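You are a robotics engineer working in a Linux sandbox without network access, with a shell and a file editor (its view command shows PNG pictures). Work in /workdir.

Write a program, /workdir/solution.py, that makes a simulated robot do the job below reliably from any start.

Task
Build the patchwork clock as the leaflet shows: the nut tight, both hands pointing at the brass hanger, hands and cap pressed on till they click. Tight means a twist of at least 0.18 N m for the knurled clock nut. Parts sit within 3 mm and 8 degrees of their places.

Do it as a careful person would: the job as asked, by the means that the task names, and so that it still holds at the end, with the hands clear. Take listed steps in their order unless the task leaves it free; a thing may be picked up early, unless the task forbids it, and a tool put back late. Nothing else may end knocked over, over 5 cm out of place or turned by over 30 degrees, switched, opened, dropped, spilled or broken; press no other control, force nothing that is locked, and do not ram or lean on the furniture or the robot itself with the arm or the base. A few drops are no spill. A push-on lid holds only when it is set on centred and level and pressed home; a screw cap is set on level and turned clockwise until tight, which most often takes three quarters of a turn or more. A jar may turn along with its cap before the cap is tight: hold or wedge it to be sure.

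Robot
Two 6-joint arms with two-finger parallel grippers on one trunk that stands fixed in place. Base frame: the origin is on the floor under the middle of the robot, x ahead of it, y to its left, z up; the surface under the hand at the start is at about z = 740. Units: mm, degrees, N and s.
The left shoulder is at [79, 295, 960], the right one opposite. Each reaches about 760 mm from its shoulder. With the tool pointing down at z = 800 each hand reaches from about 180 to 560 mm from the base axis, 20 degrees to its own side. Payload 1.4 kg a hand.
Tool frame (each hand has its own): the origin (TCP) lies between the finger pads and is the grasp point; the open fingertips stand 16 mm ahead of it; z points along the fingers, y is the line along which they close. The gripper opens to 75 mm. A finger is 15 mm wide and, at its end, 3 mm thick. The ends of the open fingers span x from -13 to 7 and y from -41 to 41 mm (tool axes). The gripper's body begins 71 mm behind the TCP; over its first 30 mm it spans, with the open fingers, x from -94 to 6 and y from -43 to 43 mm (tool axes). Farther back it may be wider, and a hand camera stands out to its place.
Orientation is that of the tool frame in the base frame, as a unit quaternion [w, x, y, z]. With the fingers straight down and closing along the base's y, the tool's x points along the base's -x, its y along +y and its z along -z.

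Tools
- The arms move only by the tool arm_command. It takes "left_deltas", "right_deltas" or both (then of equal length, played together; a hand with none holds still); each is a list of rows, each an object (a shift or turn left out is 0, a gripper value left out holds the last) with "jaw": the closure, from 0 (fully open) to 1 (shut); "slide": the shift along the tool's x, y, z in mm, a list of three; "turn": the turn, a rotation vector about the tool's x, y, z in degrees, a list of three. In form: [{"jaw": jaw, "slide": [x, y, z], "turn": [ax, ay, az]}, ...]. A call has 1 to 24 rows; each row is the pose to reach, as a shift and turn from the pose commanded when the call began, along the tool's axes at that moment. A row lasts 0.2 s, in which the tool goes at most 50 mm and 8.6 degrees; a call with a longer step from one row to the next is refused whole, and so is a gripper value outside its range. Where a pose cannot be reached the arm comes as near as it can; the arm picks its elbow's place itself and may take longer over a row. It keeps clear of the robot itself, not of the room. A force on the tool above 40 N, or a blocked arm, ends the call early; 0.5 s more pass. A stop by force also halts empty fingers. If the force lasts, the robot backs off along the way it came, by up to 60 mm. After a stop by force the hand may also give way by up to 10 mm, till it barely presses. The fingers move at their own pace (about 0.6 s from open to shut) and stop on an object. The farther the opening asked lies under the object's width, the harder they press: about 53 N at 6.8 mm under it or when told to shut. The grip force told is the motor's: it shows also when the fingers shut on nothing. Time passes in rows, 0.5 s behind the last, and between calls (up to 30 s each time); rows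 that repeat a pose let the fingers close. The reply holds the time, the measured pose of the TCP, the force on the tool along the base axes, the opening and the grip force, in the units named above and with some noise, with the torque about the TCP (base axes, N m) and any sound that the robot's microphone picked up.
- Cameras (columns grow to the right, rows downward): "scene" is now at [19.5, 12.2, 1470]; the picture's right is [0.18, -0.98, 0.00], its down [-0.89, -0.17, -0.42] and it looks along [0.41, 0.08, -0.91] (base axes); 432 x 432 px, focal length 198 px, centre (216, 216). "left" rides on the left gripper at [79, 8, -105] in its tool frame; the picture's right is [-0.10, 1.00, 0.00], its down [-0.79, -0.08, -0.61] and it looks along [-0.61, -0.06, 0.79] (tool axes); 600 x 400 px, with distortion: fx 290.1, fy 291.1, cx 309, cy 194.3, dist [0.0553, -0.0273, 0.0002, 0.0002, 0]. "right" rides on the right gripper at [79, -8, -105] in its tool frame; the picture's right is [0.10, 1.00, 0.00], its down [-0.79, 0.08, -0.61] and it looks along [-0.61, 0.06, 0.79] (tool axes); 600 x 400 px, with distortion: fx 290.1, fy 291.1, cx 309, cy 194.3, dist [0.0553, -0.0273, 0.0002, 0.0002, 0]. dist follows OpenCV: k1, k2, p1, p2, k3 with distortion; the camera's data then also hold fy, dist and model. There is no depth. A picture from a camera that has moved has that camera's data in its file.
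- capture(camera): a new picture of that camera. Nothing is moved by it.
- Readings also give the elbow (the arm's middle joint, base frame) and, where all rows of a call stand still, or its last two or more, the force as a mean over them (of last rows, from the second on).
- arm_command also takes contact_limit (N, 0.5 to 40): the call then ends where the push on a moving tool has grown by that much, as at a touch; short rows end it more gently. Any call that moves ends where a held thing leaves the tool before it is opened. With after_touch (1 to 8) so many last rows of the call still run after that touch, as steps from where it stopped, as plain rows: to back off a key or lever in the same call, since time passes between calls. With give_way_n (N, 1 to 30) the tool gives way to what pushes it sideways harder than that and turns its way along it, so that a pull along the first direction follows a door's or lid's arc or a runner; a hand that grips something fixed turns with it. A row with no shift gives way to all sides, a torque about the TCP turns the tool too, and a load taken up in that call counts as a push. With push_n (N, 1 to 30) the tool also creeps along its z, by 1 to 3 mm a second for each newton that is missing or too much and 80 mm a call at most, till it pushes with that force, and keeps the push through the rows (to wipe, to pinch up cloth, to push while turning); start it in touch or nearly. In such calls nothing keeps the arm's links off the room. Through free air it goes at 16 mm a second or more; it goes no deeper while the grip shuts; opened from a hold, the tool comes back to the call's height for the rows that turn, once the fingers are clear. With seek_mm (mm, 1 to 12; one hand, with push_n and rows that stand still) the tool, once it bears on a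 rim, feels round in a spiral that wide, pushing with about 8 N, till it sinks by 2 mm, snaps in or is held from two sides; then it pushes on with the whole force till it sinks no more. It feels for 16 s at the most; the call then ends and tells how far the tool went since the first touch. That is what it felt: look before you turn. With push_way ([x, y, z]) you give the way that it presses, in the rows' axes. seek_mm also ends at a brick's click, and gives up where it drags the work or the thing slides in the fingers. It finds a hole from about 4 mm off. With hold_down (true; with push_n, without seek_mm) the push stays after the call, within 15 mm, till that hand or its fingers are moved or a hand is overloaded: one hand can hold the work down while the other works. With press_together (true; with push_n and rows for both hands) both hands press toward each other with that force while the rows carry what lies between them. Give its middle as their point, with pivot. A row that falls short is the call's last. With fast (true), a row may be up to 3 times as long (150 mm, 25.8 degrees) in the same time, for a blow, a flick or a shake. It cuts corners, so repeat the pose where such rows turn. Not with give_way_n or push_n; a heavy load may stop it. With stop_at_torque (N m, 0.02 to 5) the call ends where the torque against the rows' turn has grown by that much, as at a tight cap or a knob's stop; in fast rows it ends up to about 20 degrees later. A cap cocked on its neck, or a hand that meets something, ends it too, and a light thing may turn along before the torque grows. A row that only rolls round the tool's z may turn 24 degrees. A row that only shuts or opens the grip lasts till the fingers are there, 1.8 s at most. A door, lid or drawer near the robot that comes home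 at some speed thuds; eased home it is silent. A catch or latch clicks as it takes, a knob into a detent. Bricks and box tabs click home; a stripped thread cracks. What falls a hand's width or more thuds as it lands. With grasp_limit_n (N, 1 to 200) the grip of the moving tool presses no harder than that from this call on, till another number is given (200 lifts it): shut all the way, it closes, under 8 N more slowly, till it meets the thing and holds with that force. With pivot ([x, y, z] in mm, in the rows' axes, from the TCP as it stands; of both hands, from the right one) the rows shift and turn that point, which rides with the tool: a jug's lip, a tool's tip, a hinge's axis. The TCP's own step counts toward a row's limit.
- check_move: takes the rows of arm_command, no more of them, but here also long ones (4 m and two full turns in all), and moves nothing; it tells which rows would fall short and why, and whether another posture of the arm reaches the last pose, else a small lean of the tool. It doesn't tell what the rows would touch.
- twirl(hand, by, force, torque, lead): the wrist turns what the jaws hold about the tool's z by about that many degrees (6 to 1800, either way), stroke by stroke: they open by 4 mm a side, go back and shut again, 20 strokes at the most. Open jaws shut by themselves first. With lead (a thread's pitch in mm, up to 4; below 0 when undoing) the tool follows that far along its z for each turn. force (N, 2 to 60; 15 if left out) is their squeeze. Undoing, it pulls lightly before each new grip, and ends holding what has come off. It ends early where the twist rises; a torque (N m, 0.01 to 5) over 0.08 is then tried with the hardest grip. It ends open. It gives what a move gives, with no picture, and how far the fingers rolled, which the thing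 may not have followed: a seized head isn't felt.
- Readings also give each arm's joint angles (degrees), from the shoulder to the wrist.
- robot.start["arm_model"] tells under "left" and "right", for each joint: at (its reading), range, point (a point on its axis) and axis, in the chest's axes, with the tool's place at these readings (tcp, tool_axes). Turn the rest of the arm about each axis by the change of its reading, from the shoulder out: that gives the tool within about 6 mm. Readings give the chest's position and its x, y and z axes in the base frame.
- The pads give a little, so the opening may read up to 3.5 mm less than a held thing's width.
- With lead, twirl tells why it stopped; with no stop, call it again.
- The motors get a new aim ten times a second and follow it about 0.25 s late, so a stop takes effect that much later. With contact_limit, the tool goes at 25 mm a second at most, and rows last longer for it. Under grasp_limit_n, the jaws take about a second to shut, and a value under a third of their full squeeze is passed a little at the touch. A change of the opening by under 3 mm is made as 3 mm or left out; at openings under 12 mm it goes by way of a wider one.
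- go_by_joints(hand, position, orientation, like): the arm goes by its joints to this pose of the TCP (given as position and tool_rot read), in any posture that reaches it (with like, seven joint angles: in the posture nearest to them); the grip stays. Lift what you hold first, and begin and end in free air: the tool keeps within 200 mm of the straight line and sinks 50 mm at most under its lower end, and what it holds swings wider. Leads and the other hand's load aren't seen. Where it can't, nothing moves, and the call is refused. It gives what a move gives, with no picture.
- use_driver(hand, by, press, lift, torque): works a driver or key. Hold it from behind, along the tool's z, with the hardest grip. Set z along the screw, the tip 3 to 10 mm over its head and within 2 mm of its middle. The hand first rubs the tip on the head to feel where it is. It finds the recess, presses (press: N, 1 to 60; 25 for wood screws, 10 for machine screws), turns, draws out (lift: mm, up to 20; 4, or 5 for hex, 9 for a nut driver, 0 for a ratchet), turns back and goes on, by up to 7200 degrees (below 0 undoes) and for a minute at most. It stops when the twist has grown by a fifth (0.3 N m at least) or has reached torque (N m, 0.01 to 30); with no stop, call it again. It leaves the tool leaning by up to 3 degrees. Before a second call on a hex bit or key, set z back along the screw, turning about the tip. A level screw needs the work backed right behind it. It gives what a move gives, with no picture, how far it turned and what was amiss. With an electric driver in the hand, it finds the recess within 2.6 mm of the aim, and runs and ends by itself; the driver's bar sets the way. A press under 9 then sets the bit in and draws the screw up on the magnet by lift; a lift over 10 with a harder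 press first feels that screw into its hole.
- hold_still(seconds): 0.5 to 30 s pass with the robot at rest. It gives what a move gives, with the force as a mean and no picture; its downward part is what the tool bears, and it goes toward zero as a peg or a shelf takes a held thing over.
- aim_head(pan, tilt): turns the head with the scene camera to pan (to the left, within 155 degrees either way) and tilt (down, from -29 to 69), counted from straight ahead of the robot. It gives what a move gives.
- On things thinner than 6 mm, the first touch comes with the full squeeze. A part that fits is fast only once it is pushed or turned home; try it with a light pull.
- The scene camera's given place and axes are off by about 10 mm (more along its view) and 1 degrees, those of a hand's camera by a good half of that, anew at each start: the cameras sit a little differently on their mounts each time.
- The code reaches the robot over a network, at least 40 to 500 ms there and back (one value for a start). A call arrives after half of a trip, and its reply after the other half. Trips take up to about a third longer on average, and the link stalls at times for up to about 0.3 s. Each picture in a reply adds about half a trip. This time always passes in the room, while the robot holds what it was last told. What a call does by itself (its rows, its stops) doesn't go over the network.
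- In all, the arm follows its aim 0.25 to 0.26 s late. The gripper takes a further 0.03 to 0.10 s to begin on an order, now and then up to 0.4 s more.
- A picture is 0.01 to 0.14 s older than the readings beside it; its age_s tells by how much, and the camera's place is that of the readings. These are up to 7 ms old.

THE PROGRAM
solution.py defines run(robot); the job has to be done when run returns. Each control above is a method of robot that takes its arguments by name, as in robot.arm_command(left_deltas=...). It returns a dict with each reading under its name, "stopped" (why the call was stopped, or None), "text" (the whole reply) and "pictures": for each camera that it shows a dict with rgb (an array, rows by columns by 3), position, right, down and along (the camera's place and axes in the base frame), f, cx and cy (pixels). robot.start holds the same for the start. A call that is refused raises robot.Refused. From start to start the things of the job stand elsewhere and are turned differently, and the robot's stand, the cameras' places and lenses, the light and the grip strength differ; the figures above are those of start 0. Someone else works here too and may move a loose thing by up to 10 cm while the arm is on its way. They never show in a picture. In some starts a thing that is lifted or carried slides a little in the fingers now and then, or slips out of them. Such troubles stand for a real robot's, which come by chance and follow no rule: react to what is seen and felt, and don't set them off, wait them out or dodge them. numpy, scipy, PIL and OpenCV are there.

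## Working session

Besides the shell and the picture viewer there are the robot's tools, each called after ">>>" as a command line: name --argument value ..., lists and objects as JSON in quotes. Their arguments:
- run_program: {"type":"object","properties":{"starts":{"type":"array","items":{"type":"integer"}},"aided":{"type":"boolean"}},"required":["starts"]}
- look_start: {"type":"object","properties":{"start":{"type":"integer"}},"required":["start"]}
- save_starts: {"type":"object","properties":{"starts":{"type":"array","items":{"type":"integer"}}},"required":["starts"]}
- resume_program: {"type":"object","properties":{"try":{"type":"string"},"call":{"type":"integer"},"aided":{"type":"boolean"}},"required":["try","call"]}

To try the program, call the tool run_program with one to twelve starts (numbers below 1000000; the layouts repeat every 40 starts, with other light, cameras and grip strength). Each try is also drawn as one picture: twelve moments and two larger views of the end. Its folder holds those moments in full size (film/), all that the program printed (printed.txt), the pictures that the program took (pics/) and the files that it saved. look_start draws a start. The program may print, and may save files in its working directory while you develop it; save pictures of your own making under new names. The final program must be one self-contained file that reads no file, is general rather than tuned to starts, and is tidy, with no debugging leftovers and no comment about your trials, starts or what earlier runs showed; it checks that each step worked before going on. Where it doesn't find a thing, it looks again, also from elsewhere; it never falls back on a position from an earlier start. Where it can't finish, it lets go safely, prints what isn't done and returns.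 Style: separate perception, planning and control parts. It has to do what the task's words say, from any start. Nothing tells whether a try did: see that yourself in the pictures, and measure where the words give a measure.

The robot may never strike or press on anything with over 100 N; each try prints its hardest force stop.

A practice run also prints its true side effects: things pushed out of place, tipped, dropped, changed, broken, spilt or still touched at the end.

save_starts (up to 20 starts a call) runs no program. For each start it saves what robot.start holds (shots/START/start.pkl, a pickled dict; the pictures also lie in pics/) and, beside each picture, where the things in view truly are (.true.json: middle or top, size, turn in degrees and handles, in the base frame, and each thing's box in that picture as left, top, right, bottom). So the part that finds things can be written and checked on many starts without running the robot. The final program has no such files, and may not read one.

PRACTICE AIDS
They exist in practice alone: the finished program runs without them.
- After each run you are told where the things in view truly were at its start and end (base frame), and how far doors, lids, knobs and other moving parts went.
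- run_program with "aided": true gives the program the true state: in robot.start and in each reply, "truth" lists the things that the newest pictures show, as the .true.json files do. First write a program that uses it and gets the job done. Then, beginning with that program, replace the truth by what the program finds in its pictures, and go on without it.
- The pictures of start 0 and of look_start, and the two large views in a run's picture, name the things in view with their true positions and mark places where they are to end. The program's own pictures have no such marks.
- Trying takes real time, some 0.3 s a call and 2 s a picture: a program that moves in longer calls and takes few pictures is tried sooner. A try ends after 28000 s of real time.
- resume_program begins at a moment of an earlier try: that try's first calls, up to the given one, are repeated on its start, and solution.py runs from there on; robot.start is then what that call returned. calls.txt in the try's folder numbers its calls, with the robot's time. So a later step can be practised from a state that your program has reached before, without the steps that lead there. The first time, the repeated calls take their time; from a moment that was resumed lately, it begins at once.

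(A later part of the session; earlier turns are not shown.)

```bash
cd /workdir; sed -n 1,420p src/f_task.py
```

```text
# ======================================================================== the job


class Hold:
    """A part in the fingers: its pose on the tool, and how surely its height there is known."""

    def __init__(self, arm, part, grip, pose, height_spread):
        self.arm, self.part, self.kind, self.grip = arm, part, part.kind, grip
        self.pose = self.expected = pose
        self.height_spread, self.width, self.agreement = height_spread, arm.opening, 0.0

    @property
    def is_empty(self):
        return self.arm.opening < 0.55 * self.width

    @property
    def where(self):
        return self.arm.tool @ self.pose

    def tool_for(self, pose):
        return pose @ self.pose.inverse()

    def correct_height(self, error):
        """Takes a height found by touch. The camera can only have erred along its line of sight."""
        sight = self.pose.p - self.arm.mount.p
        self.pose = self.expected = self.pose.shifted(sight * error / (self.arm.tool.R[2] @ sight))
        self.height_spread = 0.25

    def fit(self, view, behind, start, spread, reaches):
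        start = view.tool @ start
        closing, up = view.tool.R[:, 1], start.R[:, 2]
        axes = nearest_rotation(np.column_stack([np.cross(closing, up), closing, up]))
        return fit_part(view, self.kind, start, spread, behind, reaches, axes)

    def measure(self, view, behind=()):
        """Refits the part in the fingers, allowing for its having slid; behind: solids that may hide some of it."""
        spin = 0.1 if self.kind.is_round else 4
        fit = self.fit(view, behind, self.expected, [1.5, 0.6, self.height_spread, 0.7, 1.5, spin], (4, 3, 2))
        if fit.agreement < max(0.8 * self.agreement, 0.5):
            starts = [Pose([x, 0, z]) @ self.pose for x in (-5, 0, 5) for z in (0, 5)]
            slid = max((self.fit(view, behind, start, [4, 0.6, 3, 2, 8, 2 * spin], (9, 5, 3, 2)) for start in starts),
                       key=lambda f: f.agreement)
            if slid.agreement > fit.agreement + 0.1:
                fit, self.expected, self.height_spread = slid, view.tool.inverse() @ slid.pose, 1.5
        if fit.agreement < 0.35:
            raise Trouble(f"the {self.kind.name} does not show in the fingers")
        self.pose, self.agreement = view.tool.inverse() @ fit.pose, max(fit.agreement, 0.9 * self.agreement)


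class Builder:
    """Builds the clock step by step, checking each step in the hand cameras' pictures."""

    NUT_PRESS = 14.0                    # N; pressed down so hard, the plate does not turn along with the nut
    NUT_TWIST = 0.3                     # N m, well over what counts as tight
    GRIPPED_PUSH = 23                   # N; pushed harder, a part would slide in the fingers
    FINGERTIP_PUSH = 38
    TURNS = 9                           # the most that are spent on one part
    STROKES = 24                        # the most that are made in search of a seat's mouth

    def __init__(self, robot):
        self.arms = [Arm(robot, side) for side in ("left", "right")]
        self.scene = Scene()
        self.hold = None
        self.haven = None               # where the held part can be put back
        self.last_seen = None           # where to begin looking for a part that has gone missing

    # ---------------------------------------------------------------- moving about

    def travel(self, arm, tool, opening=None):
        load = [filled(self.hold.pose(s), 3) for s in self.hold.kind.solids] if self.hold else []
        if not arm.in_step:
            arm.get_in_step()
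        jaw = None if opening is None else 1 - opening / FULL_OPENING
        arm.follow(air_path(self.scene, arm, tool, load), jaw=jaw)

    def park(self, arm):
        home = Pose([250, -380 * arm.kin.sign, 930], TOOL_DOWN)
        if np.linalg.norm(arm.tool.p - home.p) > 25:
            self.travel(arm, home, FULL_OPENING)

    def use(self, arm):
        for other in self.arms:
            if other is not arm:
                self.park(other)

    # ---------------------------------------------------------------- finding things

    def look_at(self, arm, target, distance):
        poses = view_poses(self.scene, arm, np.array(target, float), distance, 860)
        if not poses:
            return None
        self.use(arm)
        self.travel(arm, poses[0][0], FULL_OPENING)
        return arm.look()

    def sweep(self, arm, shift=0.0):
        """Pictures of this arm's half of the table."""
        targets = [(x, 420) for x in (220, 350, 490, 660)] + [(x, 120) for x in (660, 490, 350, 220)]
        views = [self.look_at(arm, [x + shift, -arm.kin.sign * (y + shift), TABLE_HEIGHT], max(340, x - 200))
                 for x, y in targets]
        return [view for view in views if view]

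    def take_stock(self):
        """Looks over the table, calibrates both arms on the plate and lists the parts."""
        scene, views = self.scene, {}
        for arm in self.arms:
            views[arm] = self.sweep(arm)
            arm.white = np.median([table_colour(view.raw) for view in views[arm]], axis=0)
            arm.mount = fit_fingers(views[arm][:3], arm.mount)
            views[arm] = [View(v.picture, v.reading, v.tool, arm.mount, v.opening, arm.white) for v in views[arm]]
        for _ in range(3):
            if self.calibrate(views):
                break
            views = {arm: self.sweep(arm, 45) for arm in self.arms}
        else:
            raise Trouble("the plate is nowhere to be seen")
        self.list_parts([view for arm in self.arms for view in views[arm]], KINDS)
        scene.spread = np.float32([part.pose.p[:2] for part in scene.loose] + list(scene.plate(PLATE_DISC)[:, :2]))

    def calibrate(self, views):
        """Finds the plate in each arm's pictures and adds more of it; tells whether these agree on the arms' errors.

        The arm that looks first also looks last, so that it shows if the plate is moved in between.
        """
        scene, shots, sightings = self.scene, [], []
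        found = [find_plate(view, [450, 0], 320) for arm in self.arms for view in views[arm]]
        if not any(found):
            return False
        scene.plate = max(filter(None, found), key=lambda fit: fit.points).pose
        for arm in self.arms[::-1]:
            poses = [pose for distance in (260, 330, 420, 500)
                     for pose in view_poses(scene, arm, scene.level_plate.p, distance, 870)[:25]]
            shots += [(arm, tool) for tool in varied(poses, 6, lambda tool, q: q * [2, 1, 1, 1, 1.5, 0.5])]
        for arm, tool in shots + shots[2:3]:
            self.use(arm)
            self.travel(arm, tool)
            views[arm].append(arm.look())
        for arm, view in ((arm, view) for arm in self.arms for view in views[arm]):
            fit = find_plate(view, scene.plate.p, 130)
            if fit and fit.agreement > 0.6 and fit.visible > 0.5:
                fit.pose = nearest_hour(fit.pose, scene.plate.yaw)
                sightings.append((arm, view, fit))
        offsets, plate, agreeing = calibrate(self.arms, sightings)
        if (len(agreeing) < len(sightings) - 1 or abs(offsets).max() > 6
                or any(sum(arm is seen_by for seen_by, _, _ in agreeing) < 4 for arm in self.arms)
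                or any(view is views[self.arms[-1]][-1] for _, view, _ in set(sightings) - set(agreeing))):
            return False
        hanger = sum(hanger_votes(view, fit.pose) for _, view, fit in agreeing).argmax()
        scene.plate = plate @ Pose(R=PETAL_SEATS[hanger].R)
        for arm, found in zip(self.arms, offsets):
            arm.kin.offsets = found
            for view in views[arm]:
                view.place(arm.kin.forward(view.reading + found), arm.mount)
        return True

    def list_parts(self, views, kinds):
        """Adds the likeliest sightings of these kinds to the loose parts, as many as are missing."""
        scene = self.scene
        for kind, pose in gather_sightings(views, kinds, scene.level_plate, scene.plate_solids()):
            if scene.missing(kind) and all(flat_distance(pose.p, part.pose.p) > 20 for part in scene.loose):
                scene.loose.append(Part(kind, pose))

    def look_around(self, target, count=3):
        """Pictures of a place from several sides."""
        for arm in sorted(self.arms, key=lambda arm: flat_distance(arm.kin.base, target)):
            poses = [pose for distance in (270, 340, 430)
                     for pose in view_poses(self.scene, arm, target, distance, 860)[:30]]
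            if len(poses) > 3:
                self.use(arm)
                views = []
                for tool in varied(poses, count, lambda tool, q: tool.R @ SIGHT_LINE):
                    self.travel(arm, tool, FULL_OPENING)
                    views.append(arm.look())
                return views
        return []

    def inspect(self, kind, place):
        """Looks closely around a place for missing parts of a kind, however they lie."""
        scene, views = self.scene, self.look_around(place)
        for pose in find_strays(views, kind, scene.alike(kind))[:scene.missing(kind)]:
            pose = right_side_up(views, kind, pose, UP if self.last_seen is None else self.last_seen.R[:, 2])
            if pose.tilt < 20 and pose(kind.middle)[2] < TABLE_HEIGHT + kind.height / 2 + 3.5:
                pose = level_pose([*pose.p[:2], TABLE_HEIGHT], pose.yaw)
            seats = [seat for seat in scene.free_seats(kind) if np.linalg.norm(scene.plate(seat.p) - pose.p) < 7
                     and self.shows_seated(self.plate_sightings(views), kind, seat)]
            if seats:
                scene.built.append((kind, seats[0]))
            else:
                scene.loose.append(Part(kind, pose))
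        self.list_parts(views, [kind])

    def search(self, kind):
        """Finds the missing parts of a kind: where something was last lost, on the plate, or anywhere else."""
        scene = self.scene
        for place in (self.last_seen, scene.level_plate):
            if scene.missing(kind) and place is not None:
                self.inspect(kind, np.array([*place.p[:2], TABLE_HEIGHT + 15]))
        self.last_seen = None
        for shift, arm in itertools.product((0, 45), self.arms):
            if scene.missing(kind):
                views = self.sweep(arm, shift)
                self.list_parts(views, [kind])
                for pose in find_strays(views, kind, scene.alike(kind))[:3]:
                    if scene.missing(kind):
                        self.inspect(kind, pose.p)
        if not any(part.kind is kind for part in scene.loose) and scene.free_seats(kind):
            raise Trouble(f"the {kind.name} is nowhere to be seen")

    def review_plate(self):
        """Finds the plate anew and strikes off the parts that no longer sit on it."""
        scene = self.scene
        for _ in range(2):
            views = self.look_around(scene.level_plate.p)
            plate = plate_in_views(views, scene.plate, scene.built)
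            if plate is None:
                continue
            before, scene.plate = scene.plate, plate
            if flat_distance(before.p, scene.plate.p) < 30:
                sightings = self.plate_sightings(views)
                for kind, seat in scene.doubtful():
                    if sightings and not self.shows_seated(sightings, kind, seat) and kind not in scene.fast:
                        scene.built.remove((kind, seat))
                return
        raise Trouble("the plate is nowhere to be seen")

    def plate_sightings(self, views):
        """The pictures that show the plate, each with the plate's pose as seen in it."""
        scene = self.scene
        fits = [fit_plate(view, scene.level_plate, [5, 5, 4, 0.5, 0.5, 1.5], scene.built, (), (12, 6, 3, 2)) for view in views]
        return [(view, fit.pose) for view, fit in zip(views, fits) if fit.agreement > 0.5]

    def shows_seated(self, sightings, kind, seat):
        """Whether any of the sightings shows a part on its seat. Notes how well a hand points."""
        scene, skews = self.scene, []
        slack = 0 if kind.is_petal or kind in scene.fast else (FREE_DROPS[kind] - seat.p[2]) / 2
        for view, plate in sightings:
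            pose = plate @ seat.raised(slack)
            seen = seated_pose(view, kind, pose, scene.screens(plate, kind, pose, view.camera.p))
            if seen is not None:
                skews.append(wrap(seen.yaw - pose.yaw))
        if skews and kind.is_hand:
            scene.skews[kind] = float(np.median(skews))
        return bool(skews)

    def check_seat(self, arm, kind, seat):
        """Makes sure, from above a part that the arm has just left, that it sits in its place."""
        view = arm.look()
        self.sight_plate(view)
        if not self.shows_seated([(view, self.scene.plate)], kind, seat):
            raise Trouble(f"the {kind.name} does not seem to sit in its place")

    def sight_part(self, arm, part):
        """Finds a part from the pose in which the arm hovers over it."""
        view, known = arm.look(), part.pose
        self.last_seen = known
        if part.on_table:
            fits = find_parts(view, part.kind, TABLE_HEIGHT, lambda p: flat_distance(p, known.p) < 130)
            fits = [fit for fit in fits if all(flat_distance(fit.pose.p, other.pose.p) > 20
                                               for other in self.scene.loose if other is not part)]
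        else:
            fits = [fit_part(view, part.kind, known, [6, 6, 2, 5, 5, 6], (), (10, 6, 3, 2))]
            fits = [fit for fit in fits if fit.agreement > 0.35]
        if not fits:
            self.scene.loose.remove(part)
            raise Moved(f"the {part.kind.name} is no longer there")
        pose = min(fits, key=lambda fit: flat_distance(fit.pose.p, known.p)).pose
        if not part.on_table:
            part.pose, change = pose, known.step_to(pose)
            if np.linalg.norm(change[:3]) > 8 or np.linalg.norm(change[3:]) > 10:
                raise Moved(f"the {part.kind.name} has moved")
            return pose
        part.pose = level_pose([*pose.p[:2], TABLE_HEIGHT], known.yaw if part.kind.is_round else pose.yaw)
        if shows_slot(view, part.kind, part.kind.overturned(pose)) > 0.5:
            part.pose = part.kind.overturned(part.pose)
            raise Moved(f"the {part.kind.name} lies upside down")
        if flat_distance(pose.p, known.p) > 15 or abs(wrap(part.pose.yaw - known.yaw)) > 8:
            raise Moved(f"the {part.kind.name} has moved")
        return Pose(pose.p, part.pose.R)

    def sight_plate(self, view, near=False):
        """Refits the plate as this arm sees it now."""
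        scene = self.scene
        others = self.hold.kind.at(view.tool @ self.hold.pose) if self.hold else []
        fits = []
        if near:
            fits.append(fit_plate(view, scene.plate, [2, 2, 1.5, 0.3, 0.3, 0.5], scene.built, others, (5, 3, 2)))
        if not fits or fits[0].agreement < 0.7:
            fits.append(fit_plate(view, scene.level_plate, [5, 5, 4, 0.5, 0.5, 1.5], scene.built, others, (12, 6, 3, 2)))
        fit = max(fits, key=lambda fit: fit.agreement)
        if fit.agreement < 0.5 or fit.points < 40:
            raise Trouble("the plate is not where it was")
        scene.plate = fit.pose

    def observe(self, near=True):
        """One picture for both the held part and the plate."""
        hold, view = self.hold, self.hold.arm.look()
        self.sight_plate(view, near)
        hold.measure(view, self.scene.screens(self.scene.plate, hold.kind, hold.where, view.camera.p))

    # ---------------------------------------------------------------- taking up and setting down

    def straddle(self, arm, kind, pose, on_part, tips):
        """Lands the open fingertips on the table, centred on a small part, and gives that part's pose."""
        for _ in range(3):
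            goal = (pose @ on_part).raised(-tips)(FINGERTIP)
            arm.poise(FINGERTIP, goal, (1.0, 5.0), 0.7)
            arm.sink(FINGERTIP, goal[2] - 4)
            view = arm.look()
            table = arm.tool(np.vstack(finger_points(PAD_OUTLINE, arm.opening)))[:, 2].min()
            start = Pose(view.on_plane(view.project(pose.p), table)[0], pose.R)
            fit = fit_part(view, kind, start, [2, 2, 0.1, 0.3, 0.3, 0.1 if kind.is_round else 2], (), (5, 3, 2))
            pose = fit.pose if fit.agreement > 0.45 else start
            miss = arm.tool.inverse()((pose @ on_part).raised(-tips)(FINGERTIP))
            if abs(miss[0]) < 1.2:
                break
        return pose

    def pick(self, part, stance):
        arm, grip, kind = stance.arm, stance.grip, part.kind
        on_part = part.pose.inverse() @ stance.tool
        self.use(arm)
        self.travel(arm, stance.hover, grip.opening)
        pose = self.sight_part(arm, part)
        tool = pose @ on_part
        away = UP - tool.R[:, 1] * tool.R[2, 1]
        rise = np.vstack(kind.at(pose))[:, 2].max() + 6 - tool(PAD_OUTLINE)[:, 2].min()
        arm.line(tool.shifted(away * max(rise, kind.height + 4)), 7)
        fit = fit_part(arm.look(), kind, pose, [3, 3, kind.depth_spread, 0.3, 0.3, 0.1 if kind.is_round else 3], (), (8, 4, 2))
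        if fit.visible > 0.5:
            if fit.agreement < (0.45 if part.on_table else 0.25):
                raise Moved(f"the {kind.name} has moved")
            pose = fit.pose
        tool = pose @ on_part
        arm.line(tool.shifted(6 * away), 3)
        self.scene.loose.remove(part)
        by_touch = part.on_table and not kind.is_petal
        if by_touch:
            pose = self.straddle(arm, kind, pose, on_part, grip.tips)
        else:
            arm.poise(FINGERTIP, tool(FINGERTIP), (-1.0, 1.0), 1.0)
        arm.squeeze(20 if kind.is_petal or kind is MEDALLION else 200)
        if not grip.span - (5 if grip.exact else 22) < arm.opening < grip.span + (2 if grip.exact else 12):
            raise Trouble(f"the fingers missed the {kind.name}")
        held = arm.tool.inverse() @ pose
        held.p[1] = on_part.inverse().p[1]
        self.hold = Hold(arm, part, grip, held, 0.25 if by_touch else 1.0)
        if fit.visible > 0.8 and part.on_table and not by_touch:
            self.hold.measure(arm.look())
            self.hold.expected = self.hold.pose
        arm.rise(24, 1)

    def release(self, gap=8.0):
        hold, self.hold = self.hold, None
        self.last_seen = hold.where
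        hold.arm.relax()
        hold.arm.open(hold.width + gap)
        hold.arm.rise(HOVER)

    def set_down(self, pose, blindly=False):
        """Puts the held part on the table. Unless it was seen to sit well in the fingers, it must be found anew."""
        hold, arm = self.hold, self.hold.arm
        self.travel(arm, hold.tool_for(pose.raised(24)))
        if not blindly:
            hold.measure(arm.look())
        arm.line(hold.tool_for(pose.raised(5 if blindly else 3)))
        arm.sink(hold.pose.p, pose.p[2] - 5)
        if not blindly:
            self.scene.loose.append(Part(hold.kind, level_pose([*hold.where.p[:2], TABLE_HEIGHT], hold.where.yaw)))
        self.release(12)

    # ---------------------------------------------------------------- fitting parts

    def stroke(self, search, here, point):
        """Slides a point of the held part over what it rests on, to where the search for a mouth leads next."""
        hold, plate = self.hold, self.scene.plate
        handy = plate.R.T @ np.cross(UP, hold.where(point) - hold.arm.kin.base)
        shift = search.next_stroke(here, handy / np.linalg.norm(handy))
        hold.arm.drag(hold.pose(point), plate.R[:, :2] @ shift, search.pull)

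    def find_rib(self, mouth, slot):
        """Rests the held petal on its rib and slides it to and fro, until its slot sinks over the rib."""
        hold, arm, scene = self.hold, self.hold.arm, self.scene
        search, tip, rim = Search(0.4, 2.0), hold.pose(slot), scene.plate(mouth(slot))[2]

        def offset():
            return scene.plate.inverse()(hold.where(slot)) - mouth(slot)

        arm.sink(tip, rim - 4)
        for _ in range(self.STROKES):
            if offset()[2] > -2.8:
                self.observe()
            here = offset()
            if here[2] > -1.4:
                rim = arm.tool(tip)[2] - here[2]
            elif arm.tool(tip)[2] < rim - 1.1:
                return
            self.stroke(search, here, slot)
        raise Trouble(f"the {hold.kind.name} does not go onto its rib")

    def fit_petal(self, seat, stance):
        hold, arm, scene = self.hold, self.hold.arm, self.scene
        held_seat = scene.level_plate.inverse() @ stance.pose
        slot = np.array([-6.8 if held_seat.tilt > 1 else 3.7, 0, 0])
        mouth = held_seat.raised(RIB_HEIGHT - held_seat(slot)[2])
        neighbours = [other for _, other in scene.built if flat_distance(other.p, seat.p) < 30]
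        aside = sum((seat.p - other.p) / 20 + 2.5 * seat.R[:, 0] for other in neighbours)
        self.travel(arm, hold.tool_for((scene.plate @ mouth.shifted(aside)).raised(18)))
        self.observe(near=False)
        arm.line(hold.tool_for(scene.plate @ mouth.shifted(aside).raised(2.5)), 4)
        self.find_rib(mouth, slot)
        arm.sink(hold.pose(slot), scene.plate(seat(slot))[2] - 3)
        self.release(6)
        scene.built.append((hold.kind, seat))
        self.check_seat(arm, hold.kind, seat)

    def aim_at_shaft(self, stance):
        """Brings the held part to just over the tip of the shaft."""
        hold, arm, scene = self.hold, self.hold.arm, self.scene
```

```bash
cd /workdir; sed -n 420,740p src/f_task.py
```

```text
        hold, arm, scene = self.hold, self.hold.arm, self.scene
        turn = scene.level_plate.R.T @ stance.pose.R
        self.travel(arm, hold.tool_for(scene.plate @ Pose(UP * (SHAFT_HEIGHT + 17), turn)))
        self.observe(near=False)
        for height in (9, 3):
            arm.line(hold.tool_for(scene.plate @ Pose(UP * (SHAFT_HEIGHT + height), turn)), 3, free=height > 5)
            self.observe()

    def thread_on(self):
        """Takes the held part down over each step of the shaft that its hole fits; tells whether it stayed on it."""
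        kind = self.hold.kind
        clearances = {top: kind.hole - radius for radius, top in SHAFT_STEPS if radius < kind.hole}
        while True:
            rest = self.lower(centring=bool(clearances))
            level = min([*clearances, FREE_DROPS[kind]], key=lambda level: abs(level - rest))
            if level not in clearances:
                break
            self.pass_step(level, clearances[level])
            clearances = {top: clearance for top, clearance in clearances.items() if top < level}
        self.observe(near=False)
        return rest < level + 3 and flat_distance(self.hold.where.p, self.scene.plate(UP * rest)) < 3.5

    def lower(self, centring):
        """Takes the held part down along the shaft until it rests on something; gives its height over the plate."""
        hold, plate = self.hold, self.scene.plate
        while True:
            here = plate.inverse()(hold.where.p)
            shift = -6 * UP - centring * here * [1, 1, 0]
            hold.arm.line(hold.arm.tool.shifted(plate.R @ shift), 1.6, free=False)
            if self.height_held() > here[2] - 1.5:
                return self.height_held()

    def pass_step(self, top, clearance):
        """Slides the held part to and fro on a step of the shaft, until it sinks over that step."""
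        hold, arm = self.hold, self.hold.arm
        search, tip = Search(max(clearance, 0.35), 1.8), hold.pose.p
        rest = arm.tool(tip)[2]
        for _ in range(self.STROKES):
            self.observe()
            hold.correct_height(top - self.height_held())
            self.stroke(search, self.scene.plate.inverse()(hold.where.p) - UP * top, np.zeros(3))
            if arm.tool(tip)[2] < rest - 1.3:
                return
        raise Trouble(f"the {hold.kind.name} does not go onto the shaft")

    def fit_on_shaft(self, seat, stance):
        hold, arm, scene, kind = self.hold, self.hold.arm, self.scene, self.hold.kind
        arm.sounds = ""
        for _ in range(3):
            self.aim_at_shaft(stance)
            if self.thread_on() or arm.heard_click:
                break
            arm.rise(SHAFT_HEIGHT + 12 - self.height_held())
        else:
            raise Trouble(f"the {kind.name} does not go down the shaft")
        skew = wrap(hold.where.yaw - scene.plate.yaw)
        if kind.is_hand and abs(skew) > 2:
            arm.twist(hold.pose.p, -skew, 2)
        if kind is NUT:
            arm.twist(hold.pose.p, -40, 8)
        elif kind is not MEDALLION and self.push_till_click(arm, hold.pose.p, self.GRIPPED_PUSH):
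            scene.fast.add(kind)
        self.release()
        scene.built.append((kind, seat))
        self.check_seat(arm, kind, seat)

    @staticmethod
    def push_till_click(arm, point, most):
        """Presses a point of the tool down harder and harder, up to so many N; tells whether something clicked."""
        try:
            for force in range(5, most + 1, 3):
                if not arm.heard_click:
                    arm.press(point, -force * UP)
            arm.let_up(point)
        except Stopped:
            arm.get_in_step()
        return arm.heard_click

    def press_on(self, kind):
        """Presses a part that sits on the shaft home with both fingertips."""
        scene = self.scene
        stance = plan_press(scene, self.arms, kind)
        if stance is None:
            raise Trouble(f"the {kind.name} is out of reach")
        arm, start = stance.arm, scene.level_plate.inverse() @ stance.tool
        tips = stance.tool.inverse()(stance.pose(UP * kind.height))
        self.use(arm)
        self.travel(arm, (scene.plate @ start).raised(HOVER), stance.grip.span)
        self.sight_plate(arm.look())
        for height in (22, 8):
            arm.line((scene.plate @ start).raised(height), 3)
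            self.sight_plate(arm.look(), near=True)
            arm.poise(tips, scene.plate(start(tips)), (height - 3, height + 3), 0.8)
        arm.sink(tips, scene.plate(start(tips))[2] - 2)
        arm.sounds = ""
        clicked = self.push_till_click(arm, tips, self.FINGERTIP_PUSH)
        arm.rise(HOVER)
        if not clicked:
            raise Trouble(f"the {kind.name} does not click")
        scene.fast.add(kind)
        self.check_seat(arm, kind, SEATS[kind][0])

    def reach_down(self, stance, opening):
        """Takes the open fingers down to a stance at the shaft; gives that stance's tool pose on the plate."""
        arm, scene = stance.arm, self.scene
        on_plate = scene.level_plate.inverse() @ stance.tool
        self.use(arm)
        self.travel(arm, (scene.plate @ on_plate).raised(HOVER + 8), opening)
        self.sight_plate(arm.look())
        arm.line((scene.plate @ on_plate).raised(2), 4)
        return on_plate

    def grip_on_shaft(self, stance, force):
        """Centres the open fingers on the shaft and shuts them; gives the gripped thing's middle on the tool."""
        arm, scene = stance.arm, self.scene
        self.sight_plate(arm.look(), near=True)
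        place = scene.plate(UP * (stance.pose.p[2] - FACE_HEIGHT))
        arm.poise(stance.grip.tool.inverse().p, place, (-1.8, 1.8), 2.0)
        arm.squeeze(force)
        if abs(arm.opening - stance.grip.span + 1.2) > 3:
            raise Trouble("the fingers missed their hold at the shaft")
        return arm.tool.inverse()(place) * [1, 0, 1]

    @staticmethod
    def let_go(arm, opening, height=HOVER):
        arm.relax()
        arm.open(opening)
        arm.rise(height)

    def set_hand(self, kind):
        """Turns a hand on the shaft until it points at the hanger."""
        scene, seat = self.scene, SEATS[kind][0]
        found = seat_stances(scene, self.arms, kind, seat @ level_pose(UP, scene.skews[kind]))
        if not found:
            raise Trouble(f"the {kind.name} is out of reach")
        arm = found[0].arm
        self.reach_down(found[0], 32)
        middle = self.grip_on_shaft(found[0], 200)
        arm.press(middle, -10 * UP)
        arm.twist(middle, -scene.skews[kind], 10)
        self.let_go(arm, 32)
        self.check_seat(arm, kind, seat)

    def snug_up(self, arm, middle):
        """Turns the gripped nut on by a few degrees at a time; tells whether it resists as a tight one does."""
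        arm.press(middle, -self.NUT_PRESS * UP)
        for _ in range(5):
            if arm.kin.margin(arm.q) < 8:
                break
            arm.twist(middle, -7, self.NUT_PRESS)
            if arm.twist_felt > self.NUT_TWIST:
                return True
        return False

    def tighten(self):
        """Turns the nut stroke by stroke, pressing the plate onto the table, until it is tight."""
        scene = self.scene
        stance, stroke = plan_strokes(scene, self.arms)
        if stance is None:
            raise Trouble("the nut is out of reach")
        arm, start = stance.arm, self.reach_down(stance, 40)
        for _ in range(3000 // stroke):
            middle, first = self.grip_on_shaft(stance, 200), arm.tool
            arm.press(middle, -self.NUT_PRESS * UP)
            try:
                arm.twist(middle, -stroke, self.NUT_PRESS, stop_at_torque=0.2)
            except Stopped:
                arm.get_in_step()
                if self.snug_up(arm, middle):
                    break
            arm.relax()
            arm.open(40)
            back = (bearing(first.R[:, 1]) - bearing(arm.tool.R[:, 1]) + 60) % 360 - 60
            arm.twist(middle, back, shift=scene.plate(start(middle)) - arm.tool(middle))
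        else:
            raise Trouble("the nut does not go tight")
        scene.fast.add(NUT)
        self.let_go(arm, 40)

    def slide_plate(self, place):
        """Takes the plate by its middle and slides it over the table."""
        scene = self.scene
        stance = plan_slide(scene, self.arms, place)
        if stance is None:
            raise Trouble("the plate is out of reach")
        arm, span = stance.arm, stance.grip.span
        self.reach_down(stance, min(span + 26, FULL_OPENING))
        self.grip_on_shaft(stance, 30)
        held, shift = arm.tool.inverse() @ scene.plate, (place - scene.plate.p) * [1, 1, 0]
        arm.line(arm.tool.shifted(shift * (1 + 5 / np.linalg.norm(shift))), 4, free=False)
        scene.plate = arm.tool @ held
        self.let_go(arm, span + 18, HOVER + 8)
        self.review_plate()

    def height_held(self):
        return (self.scene.plate.inverse() @ self.hold.where).p[2]

    def plan(self, kind, seats):
        """The best next carry that the robot's own body is not in the way of."""
        scene = self.scene
        while True:
            plan = plan_carry(scene, self.arms, [part for part in scene.loose if part.kind is kind], seats)
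            if plan is None:
                self.last_seen = next(part.pose for part in scene.loose if part.kind is kind)
                scene.loose = [part for part in scene.loose if part.kind is not kind]
                raise Trouble(f"the {kind.name} is out of reach")
            self.use(plan.start.arm)
            blocked = [s for s in (plan.start, plan.end) if s.cramp
                       and not s.arm.can_reach([s.hover, s.tool.raised(18), s.tool.shifted([-4, 0, -3])], s.grip.opening)]
            if not blocked:
                return plan
            scene.blocked += blocked

    def carry(self, kind):
        """Takes a part of this kind to its seat, or to a place from which that can be done."""
        if self.scene.missing(kind):
            self.search(kind)
            if not self.scene.free_seats(kind):
                return
        self.carry_out(self.plan(kind, self.scene.free_seats(kind)))

    def carry_out(self, plan):
        self.haven = plan.start.pose if plan.part.on_table else plan.end.pose
        self.scene.setbacks.append(plan.start)
        self.pick(plan.part, plan.start)
        self.scene.setbacks[-1] = plan.end
        if plan.seat is None:
            self.set_down(plan.end.pose, blindly=not plan.part.on_table or plan.end.pose.tilt > 1)
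        elif plan.part.kind.is_petal:
            self.fit_petal(plan.seat, plan.end)
        else:
            self.fit_on_shaft(plan.seat, plan.end)
        self.scene.setbacks.pop()

    def make_room(self):
        """Does one thing toward a better place for the plate, if it needs one; tells whether it did."""
        scene = self.scene
        place, in_the_way = plan_shift(scene, self.arms)
        if place is None:
            return False
        for part in in_the_way:
            plan = plan_righting(scene, part, pick_stances(scene, self.arms, part), [place])
            if plan:
                self.carry_out(plan)
                return True
        self.slide_plate(place)
        return True

    def free_hands(self):
        """Backs both hands out of whatever they were doing; a part still held goes back onto the table."""
        for arm in self.arms:
            if not arm.in_step:
                arm.get_in_step()
            hold = self.hold if self.hold and self.hold.arm is arm else None
            if hold and not hold.is_empty:
                arm.rise(max(FACE_HEIGHT + SHAFT_HEIGHT + 8 - hold.where.p[2], 10) if not hold.kind.is_petal else 15)
                self.set_down(self.haven, blindly=True)
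            elif hold:
                self.last_seen, self.hold = hold.where, None
            if arm.tool(FINGERTIP)[2] < FACE_HEIGHT + SHAFT_HEIGHT + 10:
                if arm.opening < FULL_OPENING - 5:
                    arm.open(arm.opening + 6)
                arm.rise(HOVER)

    def work_on(self, kind):
        """Does the next thing toward finishing a step."""
        if self.scene.free_seats(kind):
            if not self.make_room():
                self.carry(kind)
        elif kind is NUT:
            self.tighten()
        elif kind not in self.scene.fast:
            self.press_on(kind)
        else:
            self.set_hand(kind)

    def build(self):
        """Works on the first unfinished step until all are done, sorting things out after each setback."""
        scene, turns, in_doubt = self.scene, dict.fromkeys(KINDS, 0), False
        while scene.unfinished():
            kind = scene.unfinished()[0]
            turns[kind] += 1
            if turns[kind] > self.TURNS * kind.count:
                raise Trouble(f"there is no headway with the {kind.name}")
            try:
                if in_doubt:
                    self.free_hands()
                    self.review_plate()
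                    in_doubt = False
                if scene.unfinished()[:1] == [kind]:
                    self.work_on(kind)
                in_doubt = kind.is_petal and MEDALLION in scene.unfinished()[:1]
            except Trouble as trouble:
                print(f"{trouble}; trying again")
                in_doubt = in_doubt or not isinstance(trouble, Moved)

    def withdraw(self):
        """Leaves both hands empty and clear of the work."""
        for _ in range(3):
            try:
                self.free_hands()
                for arm in self.arms:
                    self.park(arm)
                return
            except Trouble as trouble:
                print(trouble)


def run(robot):
    builder = Builder(robot)
    try:
        builder.take_stock()
        builder.build()
    except Trouble as trouble:
        print(f"stopping: {trouble}")
    builder.withdraw()
    left = builder.scene.unfinished()
    print("not done: " + ", ".join(kind.name for kind in left) if left else "the clock is built")
```

```bash
cd /workdir; cat src/b_shapes.py; cat src/d_planning.py | sed -n 1,330p
```

```text
# ======================================================================== the kit and the gripper


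def prism(outline, bottom, top):
    outline = np.asarray(outline, float)
    return np.vstack([np.c_[outline, np.full(len(outline), float(z))] for z in (bottom, top)])


def mirrored(half):
    return list(half) + [(x, -y) for x, y in reversed(half) if y]


def circle(radius, corners=24):
    a = np.arange(corners) * 2 * np.pi / corners
    return radius * np.c_[np.cos(a), np.sin(a)]


def cylinder(radius, bottom, top, corners=24):
    return prism(circle(radius, corners), bottom, top)


class Kind:
    """A sort of part, as convex solids. Its frame lies in its underside, x toward a wide end or a point."""

    def __init__(self, name, colour, solids, hole=0.0, count=1):
        self.name, self.colour, self.solids, self.hole, self.count = name, colour, solids, hole, count
        points = np.vstack(solids)
        self.height = float(points[:, 2].max())
        self.radius = float(np.hypot(points[:, 0], points[:, 1]).max())
        self.is_petal, self.is_hand = name.endswith("petal"), name.endswith("hand")
        self.is_round = not (self.is_petal or self.is_hand)
        self.depth_spread = 1.5 if self.is_petal else 0.1       # only a large outline tells how far away it is
        self.middle = np.array([0.35 * self.radius if self.is_hand else 4.0 * self.is_petal, 0, self.height / 2])

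    def overturned(self, pose):
        """The pose with the same outline and the other side up."""
        return pose @ Pose(UP * (10.5 if self.is_petal else self.height), rot_x(180))

    def at(self, pose):
        return [pose(solid) for solid in self.solids]


PETAL_OUTLINE = np.array(mirrored([(-29.45, 5.8), (18.7, 18.65), (23.4, 16.9), (27.2, 11.7), (29.45, 3.8)]))
PETAL_BODY = np.vstack([prism(PETAL_OUTLINE, 0, 10.5), prism(0.4 * PETAL_OUTLINE, 11.5, 12)])
PETAL_COLOURS = ("red", "yellow", "green", "blue", "purple", "pink")
PETALS = [Kind(colour + " petal", colour, [PETAL_BODY], count=2) for colour in PETAL_COLOURS]
HUB = cylinder(9.0, 0, 6.2)
MEDALLION = Kind("medallion", "cream", [cylinder(28.0, 0, 8, 36)], hole=5.3)
NUT = Kind("nut", "brass", [cylinder(12.6, 0, 8)], hole=5.2)
HOUR_HAND = Kind("hour hand", "black", [HUB, prism(mirrored([(7, 3.05), (35, 6), (50, 0)]), 0.6, 2)], hole=3.55)
MINUTE_HAND = Kind("minute hand", "black", [HUB, prism(mirrored([(7, 3.0), (53.3, 4), (76, 0)]), 0.6, 2)], hole=2.55)
CAP = Kind("cap", "orange", [np.vstack([cylinder(7.3, 0, 8), cylinder(3.6, 9.2, 9.5, 12)])], hole=1.5)
FASTENERS = [NUT, HOUR_HAND, MINUTE_HAND, CAP]
KINDS = [*PETALS, MEDALLION, *FASTENERS]            # in the leaflet's order

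# The plate's frame lies in its face, at the shaft, with x toward the hanger.
TABLE_HEIGHT = 740.0
FACE_HEIGHT = TABLE_HEIGHT + 23.5
PLATE_RADIUS = 94.0
PLATE_DISC = np.vstack([cylinder(PLATE_RADIUS, -6.8, -0.9, 96), cylinder(PLATE_RADIUS - 0.9, -7.7, 0, 96)])
HANGER = prism(mirrored([(90, 11), (113, 11), (118.5, 9.5), (122.5, 5.5), (124, 0)]), -5.5, -2.5)
RIB_HEIGHT = 5.4
RIBS = [prism(mirrored([(47.45, 2), (66.8, 2)]), 0, RIB_HEIGHT) @ rot_z(-30 * hour).T for hour in range(12)]
PETAL_SEATS = [level_pose(rot_z(-30 * hour)[:, 0] * 53.5, -30 * hour) for hour in range(12)]
SHAFT_STEPS = [(1.2, 50.5), (2.25, 45.5), (3.25, 37.5), (4.9, 28.7)]        # the radius and the top of each
SHAFT = [cylinder(radius, 0, top, 12) for radius, top in SHAFT_STEPS]
SHAFT_HEIGHT = SHAFT_STEPS[0][1]
SEATS = {kind: PETAL_SEATS[hour::6] for hour, kind in enumerate(PETALS)}
SEATS.update({kind: [Pose([0, 0, height])] for kind, height in (
    (MEDALLION, 12.0), (NUT, 20.0), (HOUR_HAND, 30.0), (MINUTE_HAND, 38.0), (CAP, 46.0))})
FREE_DROPS = {MEDALLION: 12.0, NUT: 24.7, HOUR_HAND: 31.5, MINUTE_HAND: 40.0, CAP: 47.0}    # how low each goes with no force

# One finger in tool axes, y counted from its pad: the edges that the hand camera sees, and its bulk.
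FINGER_EDGES = np.array([[5.64, 17.05, -34.5], [5.61, 12.05, -22.5], [5.45, 7.67, -11.6], [5.44, 2.73, 15.86],
                         [4.54, 0.34, 16.03], [-5.62, 0.28, 15.94], [-18.41, 0.25, 1.66], [-28.4, 0.92, -9.5],
                         [-49.51, 2.18, -34.5]])
FINGER_SOLIDS = [np.array([[5.5, 0, 16], [5.5, 2.8, 16], [-5.6, 0, 16], [-5.6, 2.8, 16],
                           [5.5, 0, -11.6], [5.5, 7.7, -11.6], [-30, 0, -11.6], [-30, 7.7, -11.6]]),
                 np.array([[5.5, 0, -11.6], [5.5, 7.7, -11.6], [-30, 0, -11.6], [-30, 7.7, -11.6],
                           [6, 0, -72], [6, 34, -62], [6, 34, -72], [-82, 0, -72], [-82, 24, -72]])]
PAD_OUTLINE = np.array([[5.5, 0, -11.6], [5.5, 0, 16], [-5.6, 0, 16], [-30, 0, -11.6]])
PALM = prism(mirrored([(-94, 48), (10, 48)]), -100, -63)
CAMERA_BODY = np.array([[x, y, z] for y in (-30, 30) for x, z in ((62, -118), (96, -92), (110, -110), (76, -136))])
# What the robot keeps apart: points of the hand, each with its least distance to the platform and to the arm's foot.
HAND_SPHERES = np.array([[x, side * y, z, platform, foot] for side in (-1, 1) for x, y, z, platform, foot in (
    (95, 12, -122, 15, 62), (-6, 34, 0, 25, 64), (-1, 53, -54, 19, 81), (-85, 50, -59, 22, 84), (-42, 16, -65, 57, 116))])
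KEEP_OUT_MIDDLE, KEEP_OUT_HALF_SIZE = np.array([0, 0, 823.5]), np.array([157, 427, 30.5])
PLATFORM_FRONT, PLATFORM_END, PLATFORM_HEIGHTS = 167.0, 420.0, (793.5, 854.0)      # the black slab under the arms
FINGERTIP = np.array([0.0, 0.0, 16.0])
FULL_OPENING = 75.0


def finger_points(points, opening):
    """The given points of a finger, for both fingers, in tool axes."""
    return [(points + [0, opening / 2, 0]) * [1, side, 1] for side in (-1, 1)]


def gripper_solids(opening):
    return [PALM] + [solid for piece in FINGER_SOLIDS for solid in finger_points(piece, opening)]


def filled(solid, steps):
    """Points on the straight lines between all corners of a convex solid."""
    a, b = np.triu_indices(len(solid), 1)
    points = np.linspace(solid[a], solid[b], steps).reshape(-1, 3)
    return np.unique(np.round(points / 1.5), axis=0) * 1.5


FINGER_CLOUD = np.vstack([FINGER_SOLIDS[0], filled(FINGER_SOLIDS[0], 7), filled(FINGER_SOLIDS[1], 7)])
BODY_CLOUD = np.vstack([filled(PALM, 5), filled(CAMERA_BODY, 4)])


def gripper_cloud(opening):
    return np.vstack([BODY_CLOUD, *finger_points(FINGER_CLOUD, opening)])


# ======================================================================== planning

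HOVER = 42.0            # height from which a part or a seat is looked at before going down to it
SIGHT_LINE = np.array([-0.33, 0.0, 0.944])      # in tool axes, from the camera past the fingers
NUT_GRIP_HEIGHT = 23.5  # of the fingertips over the plate while they turn the nut
PRESS_REACH = 390.0     # out to here an arm is stiff enough to press hard and to work on the shaft
RELAY_COST = 14.0       # what setting a part down and gripping it anew is worth, in the units of a stance's cost


class Part:
    """A loose part and where it was last seen."""

    def __init__(self, kind, pose):
        self.kind, self.pose = kind, pose

    @property
    def on_table(self):
        return self.pose.p[2] < TABLE_HEIGHT + 6 and self.pose.tilt < 4


class Heights:
    """A map of how high things stand, each grown sideways by a margin."""

    CELL = 2.0

    def __init__(self, solids, margin):
        self.grid = np.full((500, 900), TABLE_HEIGHT, np.float32)
        for solid in sorted(solids, key=lambda s: s[:, 2].max()):
            outline, top = cv2.convexHull(self.cells(solid)[:, ::-1].astype(np.int32)), float(solid[:, 2].max())
            cv2.fillConvexPoly(self.grid, outline, top)
            cv2.polylines(self.grid, [outline], True, top, max(int(2 * margin / self.CELL), 1))

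    def cells(self, points):
        return np.clip(np.round(points[:, :2] / self.CELL).astype(int) + [0, 450], 0, [499, 899])

    def clearance(self, points):
        return float((points[:, 2] - self.grid[tuple(self.cells(points).T)]).min())


class Scene:
    """What is known of the table: the plate, the parts built onto it, and the loose parts."""

    def __init__(self):
        self.plate = None
        self.built = []
        self.fast = set()                               # the kinds that are screwed tight or have clicked home
        self.skews = {}                                 # by how many degrees each hand is seen to miss the hanger
        self.loose = []
        self.blocked = []                               # stances that the robot's body is in the way of
        self.setbacks = []                              # stances in which something went wrong
        self.spread = np.zeros((0, 2), np.float32)     # points on the table, around which it is known to go on

    @property
    def level_plate(self):
        return level_pose([*self.plate.p[:2], FACE_HEIGHT], self.plate.yaw)

    @property
    def safe_x(self):
        """How far out the tool may cross the table without nearing the leaflet behind the plate."""
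        return 440.0 if self.plate is None else self.plate.p[0] + 60

    def plate_solids(self, bare=False):
        if self.plate is None:
            return []
        on_it = [] if bare else RIBS + [solid for kind, seat in self.built for solid in kind.at(seat)]
        return [self.level_plate(solid) for solid in [PLATE_DISC, HANGER, *SHAFT, *on_it]]

    def solids(self, without=(), bare=False):
        return self.plate_solids(bare) + [s for p in self.loose if p not in without for s in p.kind.at(p.pose)]

    def screens(self, plate, kind, pose, eye):
        """The solids on a plate that may hide from an eye some of the outline of a part in this pose."""
        level = plate.inverse()(pose.p)[2]
        if not kind.is_petal:
            solids = [cylinder(radius, level + kind.height, top, 12) for radius, top in SHAFT_STEPS
                      if top > level + kind.height]
            solids += [solid for other, seat in self.built for solid in other.at(seat)
                       if other is not kind and (seat.p[2] > level + 3 or other.colour == kind.colour)]
        else:
            solids = SHAFT + [solid for other, seat in self.built for solid in other.at(seat) if not other.is_petal
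                              or level < 13 and flat_distance(plate(seat.p), eye) < flat_distance(pose.p, eye) - 4]
        return [plate(solid) for solid in solids]

    def missing(self, kind):
        """How many parts of a kind are unaccounted for."""
        return kind.count - sum(part.kind is kind for part in self.loose) - sum(k is kind for k, _ in self.built)

    def free_seats(self, kind):
        return [seat for seat in SEATS[kind] if all(seat is not taken for _, taken in self.built)]

    def unfinished(self):
        """The kinds that are not yet in place and, where they should be, fast and pointing the right way."""
        return [kind for kind in KINDS if self.free_seats(kind) or (kind in FASTENERS and kind not in self.fast)
                or abs(self.skews.get(kind, 0)) > 4.5]

    def doubtful(self):
        """The built parts that could still come off or be set right: the petals, or else the last on the shaft."""
        on_shaft = [(kind, seat) for kind, seat in self.built if not kind.is_petal]
        return on_shaft[-1:] or list(self.built)

    def alike(self, kind):
        """The solids of the known things that have this kind's colour."""
        placed = [(k, self.level_plate @ seat) for k, seat in self.built] + [(p.kind, p.pose) for p in self.loose]
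        fixed = [self.level_plate(solid) for solid in (HANGER, *SHAFT)]
        return fixed + [solid for k, pose in placed if k.colour == kind.colour for solid in k.at(pose)]

    def free_spots(self, part, reserved=()):
        """Places between the things seen on the table that leave room around this part and the reserved places."""
        hull = cv2.convexHull(self.spread)
        spots = []
        for x in np.arange(250.0, self.safe_x + 60, 20):
            for y in np.arange(-420.0, 480, 20):
                room = min([flat_distance((x, y), other.pose.p) - other.kind.radius
                            for other in self.loose if other is not part]
                           + [flat_distance((x, y), place) - PLATE_RADIUS - 20 for place in (self.plate.p, *reserved)]
                           + [flat_distance((x, y), self.plate(HANGER.mean(0))) - 20]) - part.kind.radius
                if room > 12 and cv2.pointPolygonTest(hull, (x, y), True) > (part.kind.radius - 30):
                    spots.append((np.array([x, y, TABLE_HEIGHT]), room))
        return spots


def body_clearance(kin, q):
    """Roughly how far the hand is from being held off by the robot's platform or by the foot of its own arm."""
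    centres = kin.forward(q - kin.offsets)(HAND_SPHERES[:, :3])
    beyond = abs(centres - KEEP_OUT_MIDDLE) - KEEP_OUT_HALF_SIZE
    platform = np.linalg.norm(np.maximum(beyond, 0), axis=1) + np.minimum(beyond.max(1), 0)
    foot = np.hypot(np.linalg.norm((centres - kin.base)[:, :2], axis=1), np.maximum(centres[:, 2] - 975, 0))
    return float(min((platform - HAND_SPHERES[:, 3]).min(), (foot - HAND_SPHERES[:, 4]).min()))


class Grip:
    """The tool's pose in a part's frame; the tool leans about the closing line, which lies in the part's plane.

    line: the middle, the bearing and the length of that line; tips: their height over the part's underside;
    exact: whether the grip serves to fit the part; short: by how much the middles of the pads stop short of the line.
    """

    def __init__(self, line, lean, tips=0.0, exact=True, short=0.0):
        middle, across, self.span = line
        self.lean, self.tips, self.exact = lean, tips, exact
        self.opening = min(self.span + 14, FULL_OPENING)
        leaning = rot_y(-lean) @ TOOL_DOWN
        self.tool = level_pose([*middle, 0], across - 90) @ Pose(self.offset(leaning), leaning).shifted([-short, 0, 0])

    def offset(self, leaning):
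        pad = PAD_OUTLINE @ leaning.T
        lowest, chord = pad[:, 2].argmin(), 5.0 if self.span > 30 else 3.5
        ends = [np.interp(pad[lowest, 2] + chord, side[:, 2], side[:, 0]) for side in (pad[lowest::-1], pad[lowest:])]
        return [-np.mean(ends), 0, self.tips - pad[lowest, 2]]


class Pinch(Grip):
    """A grip from any side, with the ends of the pads at a height in the part, for a part that lies anyhow."""

    def offset(self, leaning):
        return UP * self.tips - leaning @ [-0.5, 0, 11.5]


def closing_lines(kind):
    """The lines along which the fingers can close on a part: those that serve to fit it, and the others."""
    if kind.is_round:
        return [((0, 0), 90, 2 * kind.radius)], []
    if kind.is_hand:
        return ([((0, 0), way + skew, 18.0) for way in (90, -90) for skew in (0, -20, 20)],
                [((0, 0), way + skew, 18.0) for way in (0, 180) for skew in (-45, -22, 0, 22, 45)])
    crosswise = [((-3.2, 5.6), 24, 57.5), ((14.9, 1.0), 75, 36.3)]
    return ([((0, 0), way, 58.9) for way in (0, 180)],
            [((x, y * side), way + across * side, span)
             for (x, y), across, span in crosswise for side in (1, -1) for way in (0, 180)])


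def grips_of(kind):
    """To be fitted, a petal is held by its top half, so that the inner finger stays clear of its neighbours."""
    best, others = closing_lines(kind)
    grips = [Grip(line, lean, 2.0, False) for line in others for lean in (-25, -15, 0, 25, 35, 40, 45)]
    for line, lean in itertools.product(best, range(-25, 46, 5)):
        if kind.is_petal:
            grips.append(Grip(line, lean, *((5.3, True) if 15 <= lean <= 35 else (2.0, False))))
        else:
            grips.append(Grip(line, lean))
    return grips


def far_grips_of(kind):
    """Rough grips for the very end of an arm's reach; the part turns to fit the pads as they close."""
    narrow_end = [((-17, 0), way, 20.0) for way in (90, -90)] if kind.is_petal else []
    return [Grip((middle, across + skew, span), 47, 2.0 * kind.is_petal, False, short)
            for middle, across, span in sum(closing_lines(kind), narrow_end) for skew in (0, -8, 8, -16, 16)
            for short in (0, 4)]


GRIPS = {kind: grips_of(kind) for kind in KINDS}
FAR_GRIPS = {kind: far_grips_of(kind) for kind in KINDS}
PINCHES = {kind: [Pinch(line, lean, kind.height / 2, False) for line in sum(closing_lines(kind), [])
                  for lean in range(-180, 180, 10)] for kind in KINDS}


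class Stance:
    """An arm with a grip on a part in a given pose. Its cost is infinite where the arm can't do that."""

    def __init__(self, scene, arm, kind, pose, grip):
        self.arm, self.pose, self.grip = arm, pose, grip
        self.tool = pose @ grip.tool
        self.cost = np.inf
        lean, slope = -np.degrees(np.arcsin(np.clip(self.tool.R[2, :2], -1, 1)))
        if self.tool.R[2, 2] > -0.6 or abs(slope) > 40 or pose.p[1] * arm.kin.sign > 140:
            return
        self.q = arm.kin.inverse(self.tool)
        if arm.kin.margin(self.q) < 5:
            return
        above = arm.kin.inverse(self.tool.raised(15))
        if arm.kin.margin(above) < 4:
            return
        self.cramp = max(20 - min(body_clearance(arm.kin, q) for q in (self.q, above)), 0)
        if self.cramp > 28 or any(arm is other.arm and np.linalg.norm(self.tool.step_to(other.tool)) < 2
                                  for other in scene.blocked):
            return
        body = self.tool(BODY_CLOUD)
        overhang = max(body[:, 0].max() - max(scene.safe_x + 90, pose.p[0] + 45), 0)
        overhang += max(abs(body[:, 1]).max() - max(520, abs(pose.p[1]) + 45), 0)
        eye, nearest = self.hover(arm.mount.p), pose.p - [min(kind.radius, 30), 0, 0]
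        screened = max(PLATFORM_FRONT + 15 - np.interp(PLATFORM_HEIGHTS, [nearest[2], eye[2]], [nearest[0], eye[0]]).min(), 0)
        setbacks = sum(arm is other.arm and np.linalg.norm(self.tool.step_to(other.tool)) < 14 for other in scene.setbacks)
        stretch = max(flat_distance(pose.p, arm.kin.base) - PRESS_REACH, 0) * (pose.p[2] > FACE_HEIGHT + 8)
        self.cost = (0.2 * abs(lean - (20 if kind.is_petal else 5)) + 0.3 * abs(slope) + 0.01 * abs(self.q[5])
                     + 0.4 * max(14 - arm.kin.margin(self.q), 0) + 0.5 * max(-36 - self.q[2], 0) + 0.1 * stretch
                     + 0.6 * screened + 0.5 * overhang + 0.03 * self.cramp ** 2 + 5 * setbacks
                     + 3 * (not grip.exact) + 2 * (kind.is_hand and grip.tool.R[0, 0] < 0))

    @property
    def hover(self):
        return self.tool.shifted([min(self.cramp, 25), 0, HOVER])

    def is_clear(self, heights, opening):
        fingers = np.vstack(finger_points(FINGER_CLOUD, opening))
        return heights.clearance(self.tool(fingers)) > -2 and heights.clearance(self.tool(BODY_CLOUD)) > 6


def turns_of(kind, pose, step=15):
    """The poses that are as good as this one."""
    return [pose @ level_pose([0, 0, 0], yaw) for yaw in range(0, 360, step)] if kind.is_round else [pose]


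def stances(scene, arms, kind, poses, grips, heights, opening=None):
    found = [Stance(scene, arm, kind, pose, grip) for arm in arms for pose in poses for grip in grips]
    return sorted((s for s in found if s.cost < np.inf and s.is_clear(heights, opening or s.grip.opening)),
                  key=lambda s: s.cost)


def pick_stances(scene, arms, part, ignored=()):
    choices = [GRIPS, FAR_GRIPS] if part.on_table else [PINCHES]
    for (bare, margin), grips in itertools.product([(False, 3), (False, 0), (True, 0)], choices):
        heights = Heights(scene.solids([part, *ignored], bare), margin)
        found = stances(scene, arms, part.kind, turns_of(part.kind, part.pose), grips[part.kind], heights)
        if found:
            return found
    return []


def seat_stances(scene, arms, kind, seat):
    """Ways to hold a part at its seat. A petal that is out of level reach is canted, its near end first."""
    heights = Heights(scene.solids(bare=True), 1)
    grips = [grip for grip in GRIPS[kind] if grip.exact]
    pose = scene.level_plate @ seat
    for cant in (0, 3, 6, 9) if kind.is_petal else (0,):
        poses = [pose @ Pose([0, 0, 29 * np.sin(np.radians(cant))], rot_y(-cant))] if cant else turns_of(kind, pose)
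        found = stances(scene, arms, kind, poses, grips, heights, grips[0].span + 3)
        if found:
            return found
    return []


class Plan:
    """One carry: a part goes from a stance to its seat or, with no seat, to a better place on the table."""

    def __init__(self, part, start, end, seat, cost):
        self.part, self.start, self.end, self.seat, self.cost = part, start, end, seat, cost


def best_pair(starts, ends):
    cheapest = {}
    for end in ends:
        cheapest.setdefault((end.arm, end.grip), end)
    pairs = [(start, cheapest[start.arm, start.grip]) for start in starts if (start.arm, start.grip) in cheapest]
    return min(pairs, key=lambda pair: pair[0].cost + 2 * pair[1].cost, default=None)


def plan_relay(scene, part, starts, ends):
    """Where to set a part down so that one of the best grips for its seat can take it up."""
    def distinct(options, limit):
        chosen = {}
        for option in options:
            chosen.setdefault((option.arm, option.grip), option)
        return list(chosen.values())[:limit]

    kind, heights = part.kind, Heights(scene.solids([part]), 8)
    ends = distinct([end for end in ends if end.cost < ends[0].cost + 3], 3)
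    starts = distinct([start for start in starts if start.arm is ends[0].arm], 2) + distinct(starts, 3)

    def awkwardness(spot, room):
        return (sum(abs(flat_distance(spot, s.arm.kin.base) - 350) for s in (starts[-1], ends[0]))
                + 0.3 * flat_distance(spot, part.pose.p) - 3 * min(room, 45))

    best = None
    for count, (spot, _) in enumerate(sorted(scene.free_spots(part), key=lambda s: awkwardness(*s))[:150]):
        if best and count > 10:
            break
        poses = [level_pose(spot, yaw) for yaw in range(0, 360, 20)]
        for group in [poses] if kind.is_round else [[pose] for pose in poses]:
            downs, ups = ([(Stance(scene, s.arm, kind, pose, s.grip), s) for s in side for pose in group]
                          for side in (starts, ends))
            downs, ups = ([(here.cost + there.cost, here, there) for here, there in side
                           if here.cost < np.inf and here.is_clear(heights, here.grip.opening)]
                          for side in (downs, ups))
            if downs and ups:
                (down_cost, down, start), (up_cost, _, _) = (min(side, key=lambda o: o[0]) for side in (downs, ups))
                if best is None or down_cost + 2 * up_cost < best.cost:
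                    best = Plan(part, start, down, None, down_cost + 2 * up_cost)
    return best


def plan_righting(scene, part, starts, reserved=()):
    """Where to set down a part that lies anyhow, turned as near to upright as the hand can lean."""
    kind, heights = part.kind, Heights(scene.solids([part]), 8)
    options = [(start.cost + 0.25 * abs(lean) + 0.4 * tilt + 0.6 * max(tilt - 35, 0), index, lean)
               for index, start in enumerate(starts) for lean in range(-35, 41, 5)
               for tilt in [abs(wrap(start.grip.lean - lean))]]
    spots = scene.free_spots(part, reserved)
```

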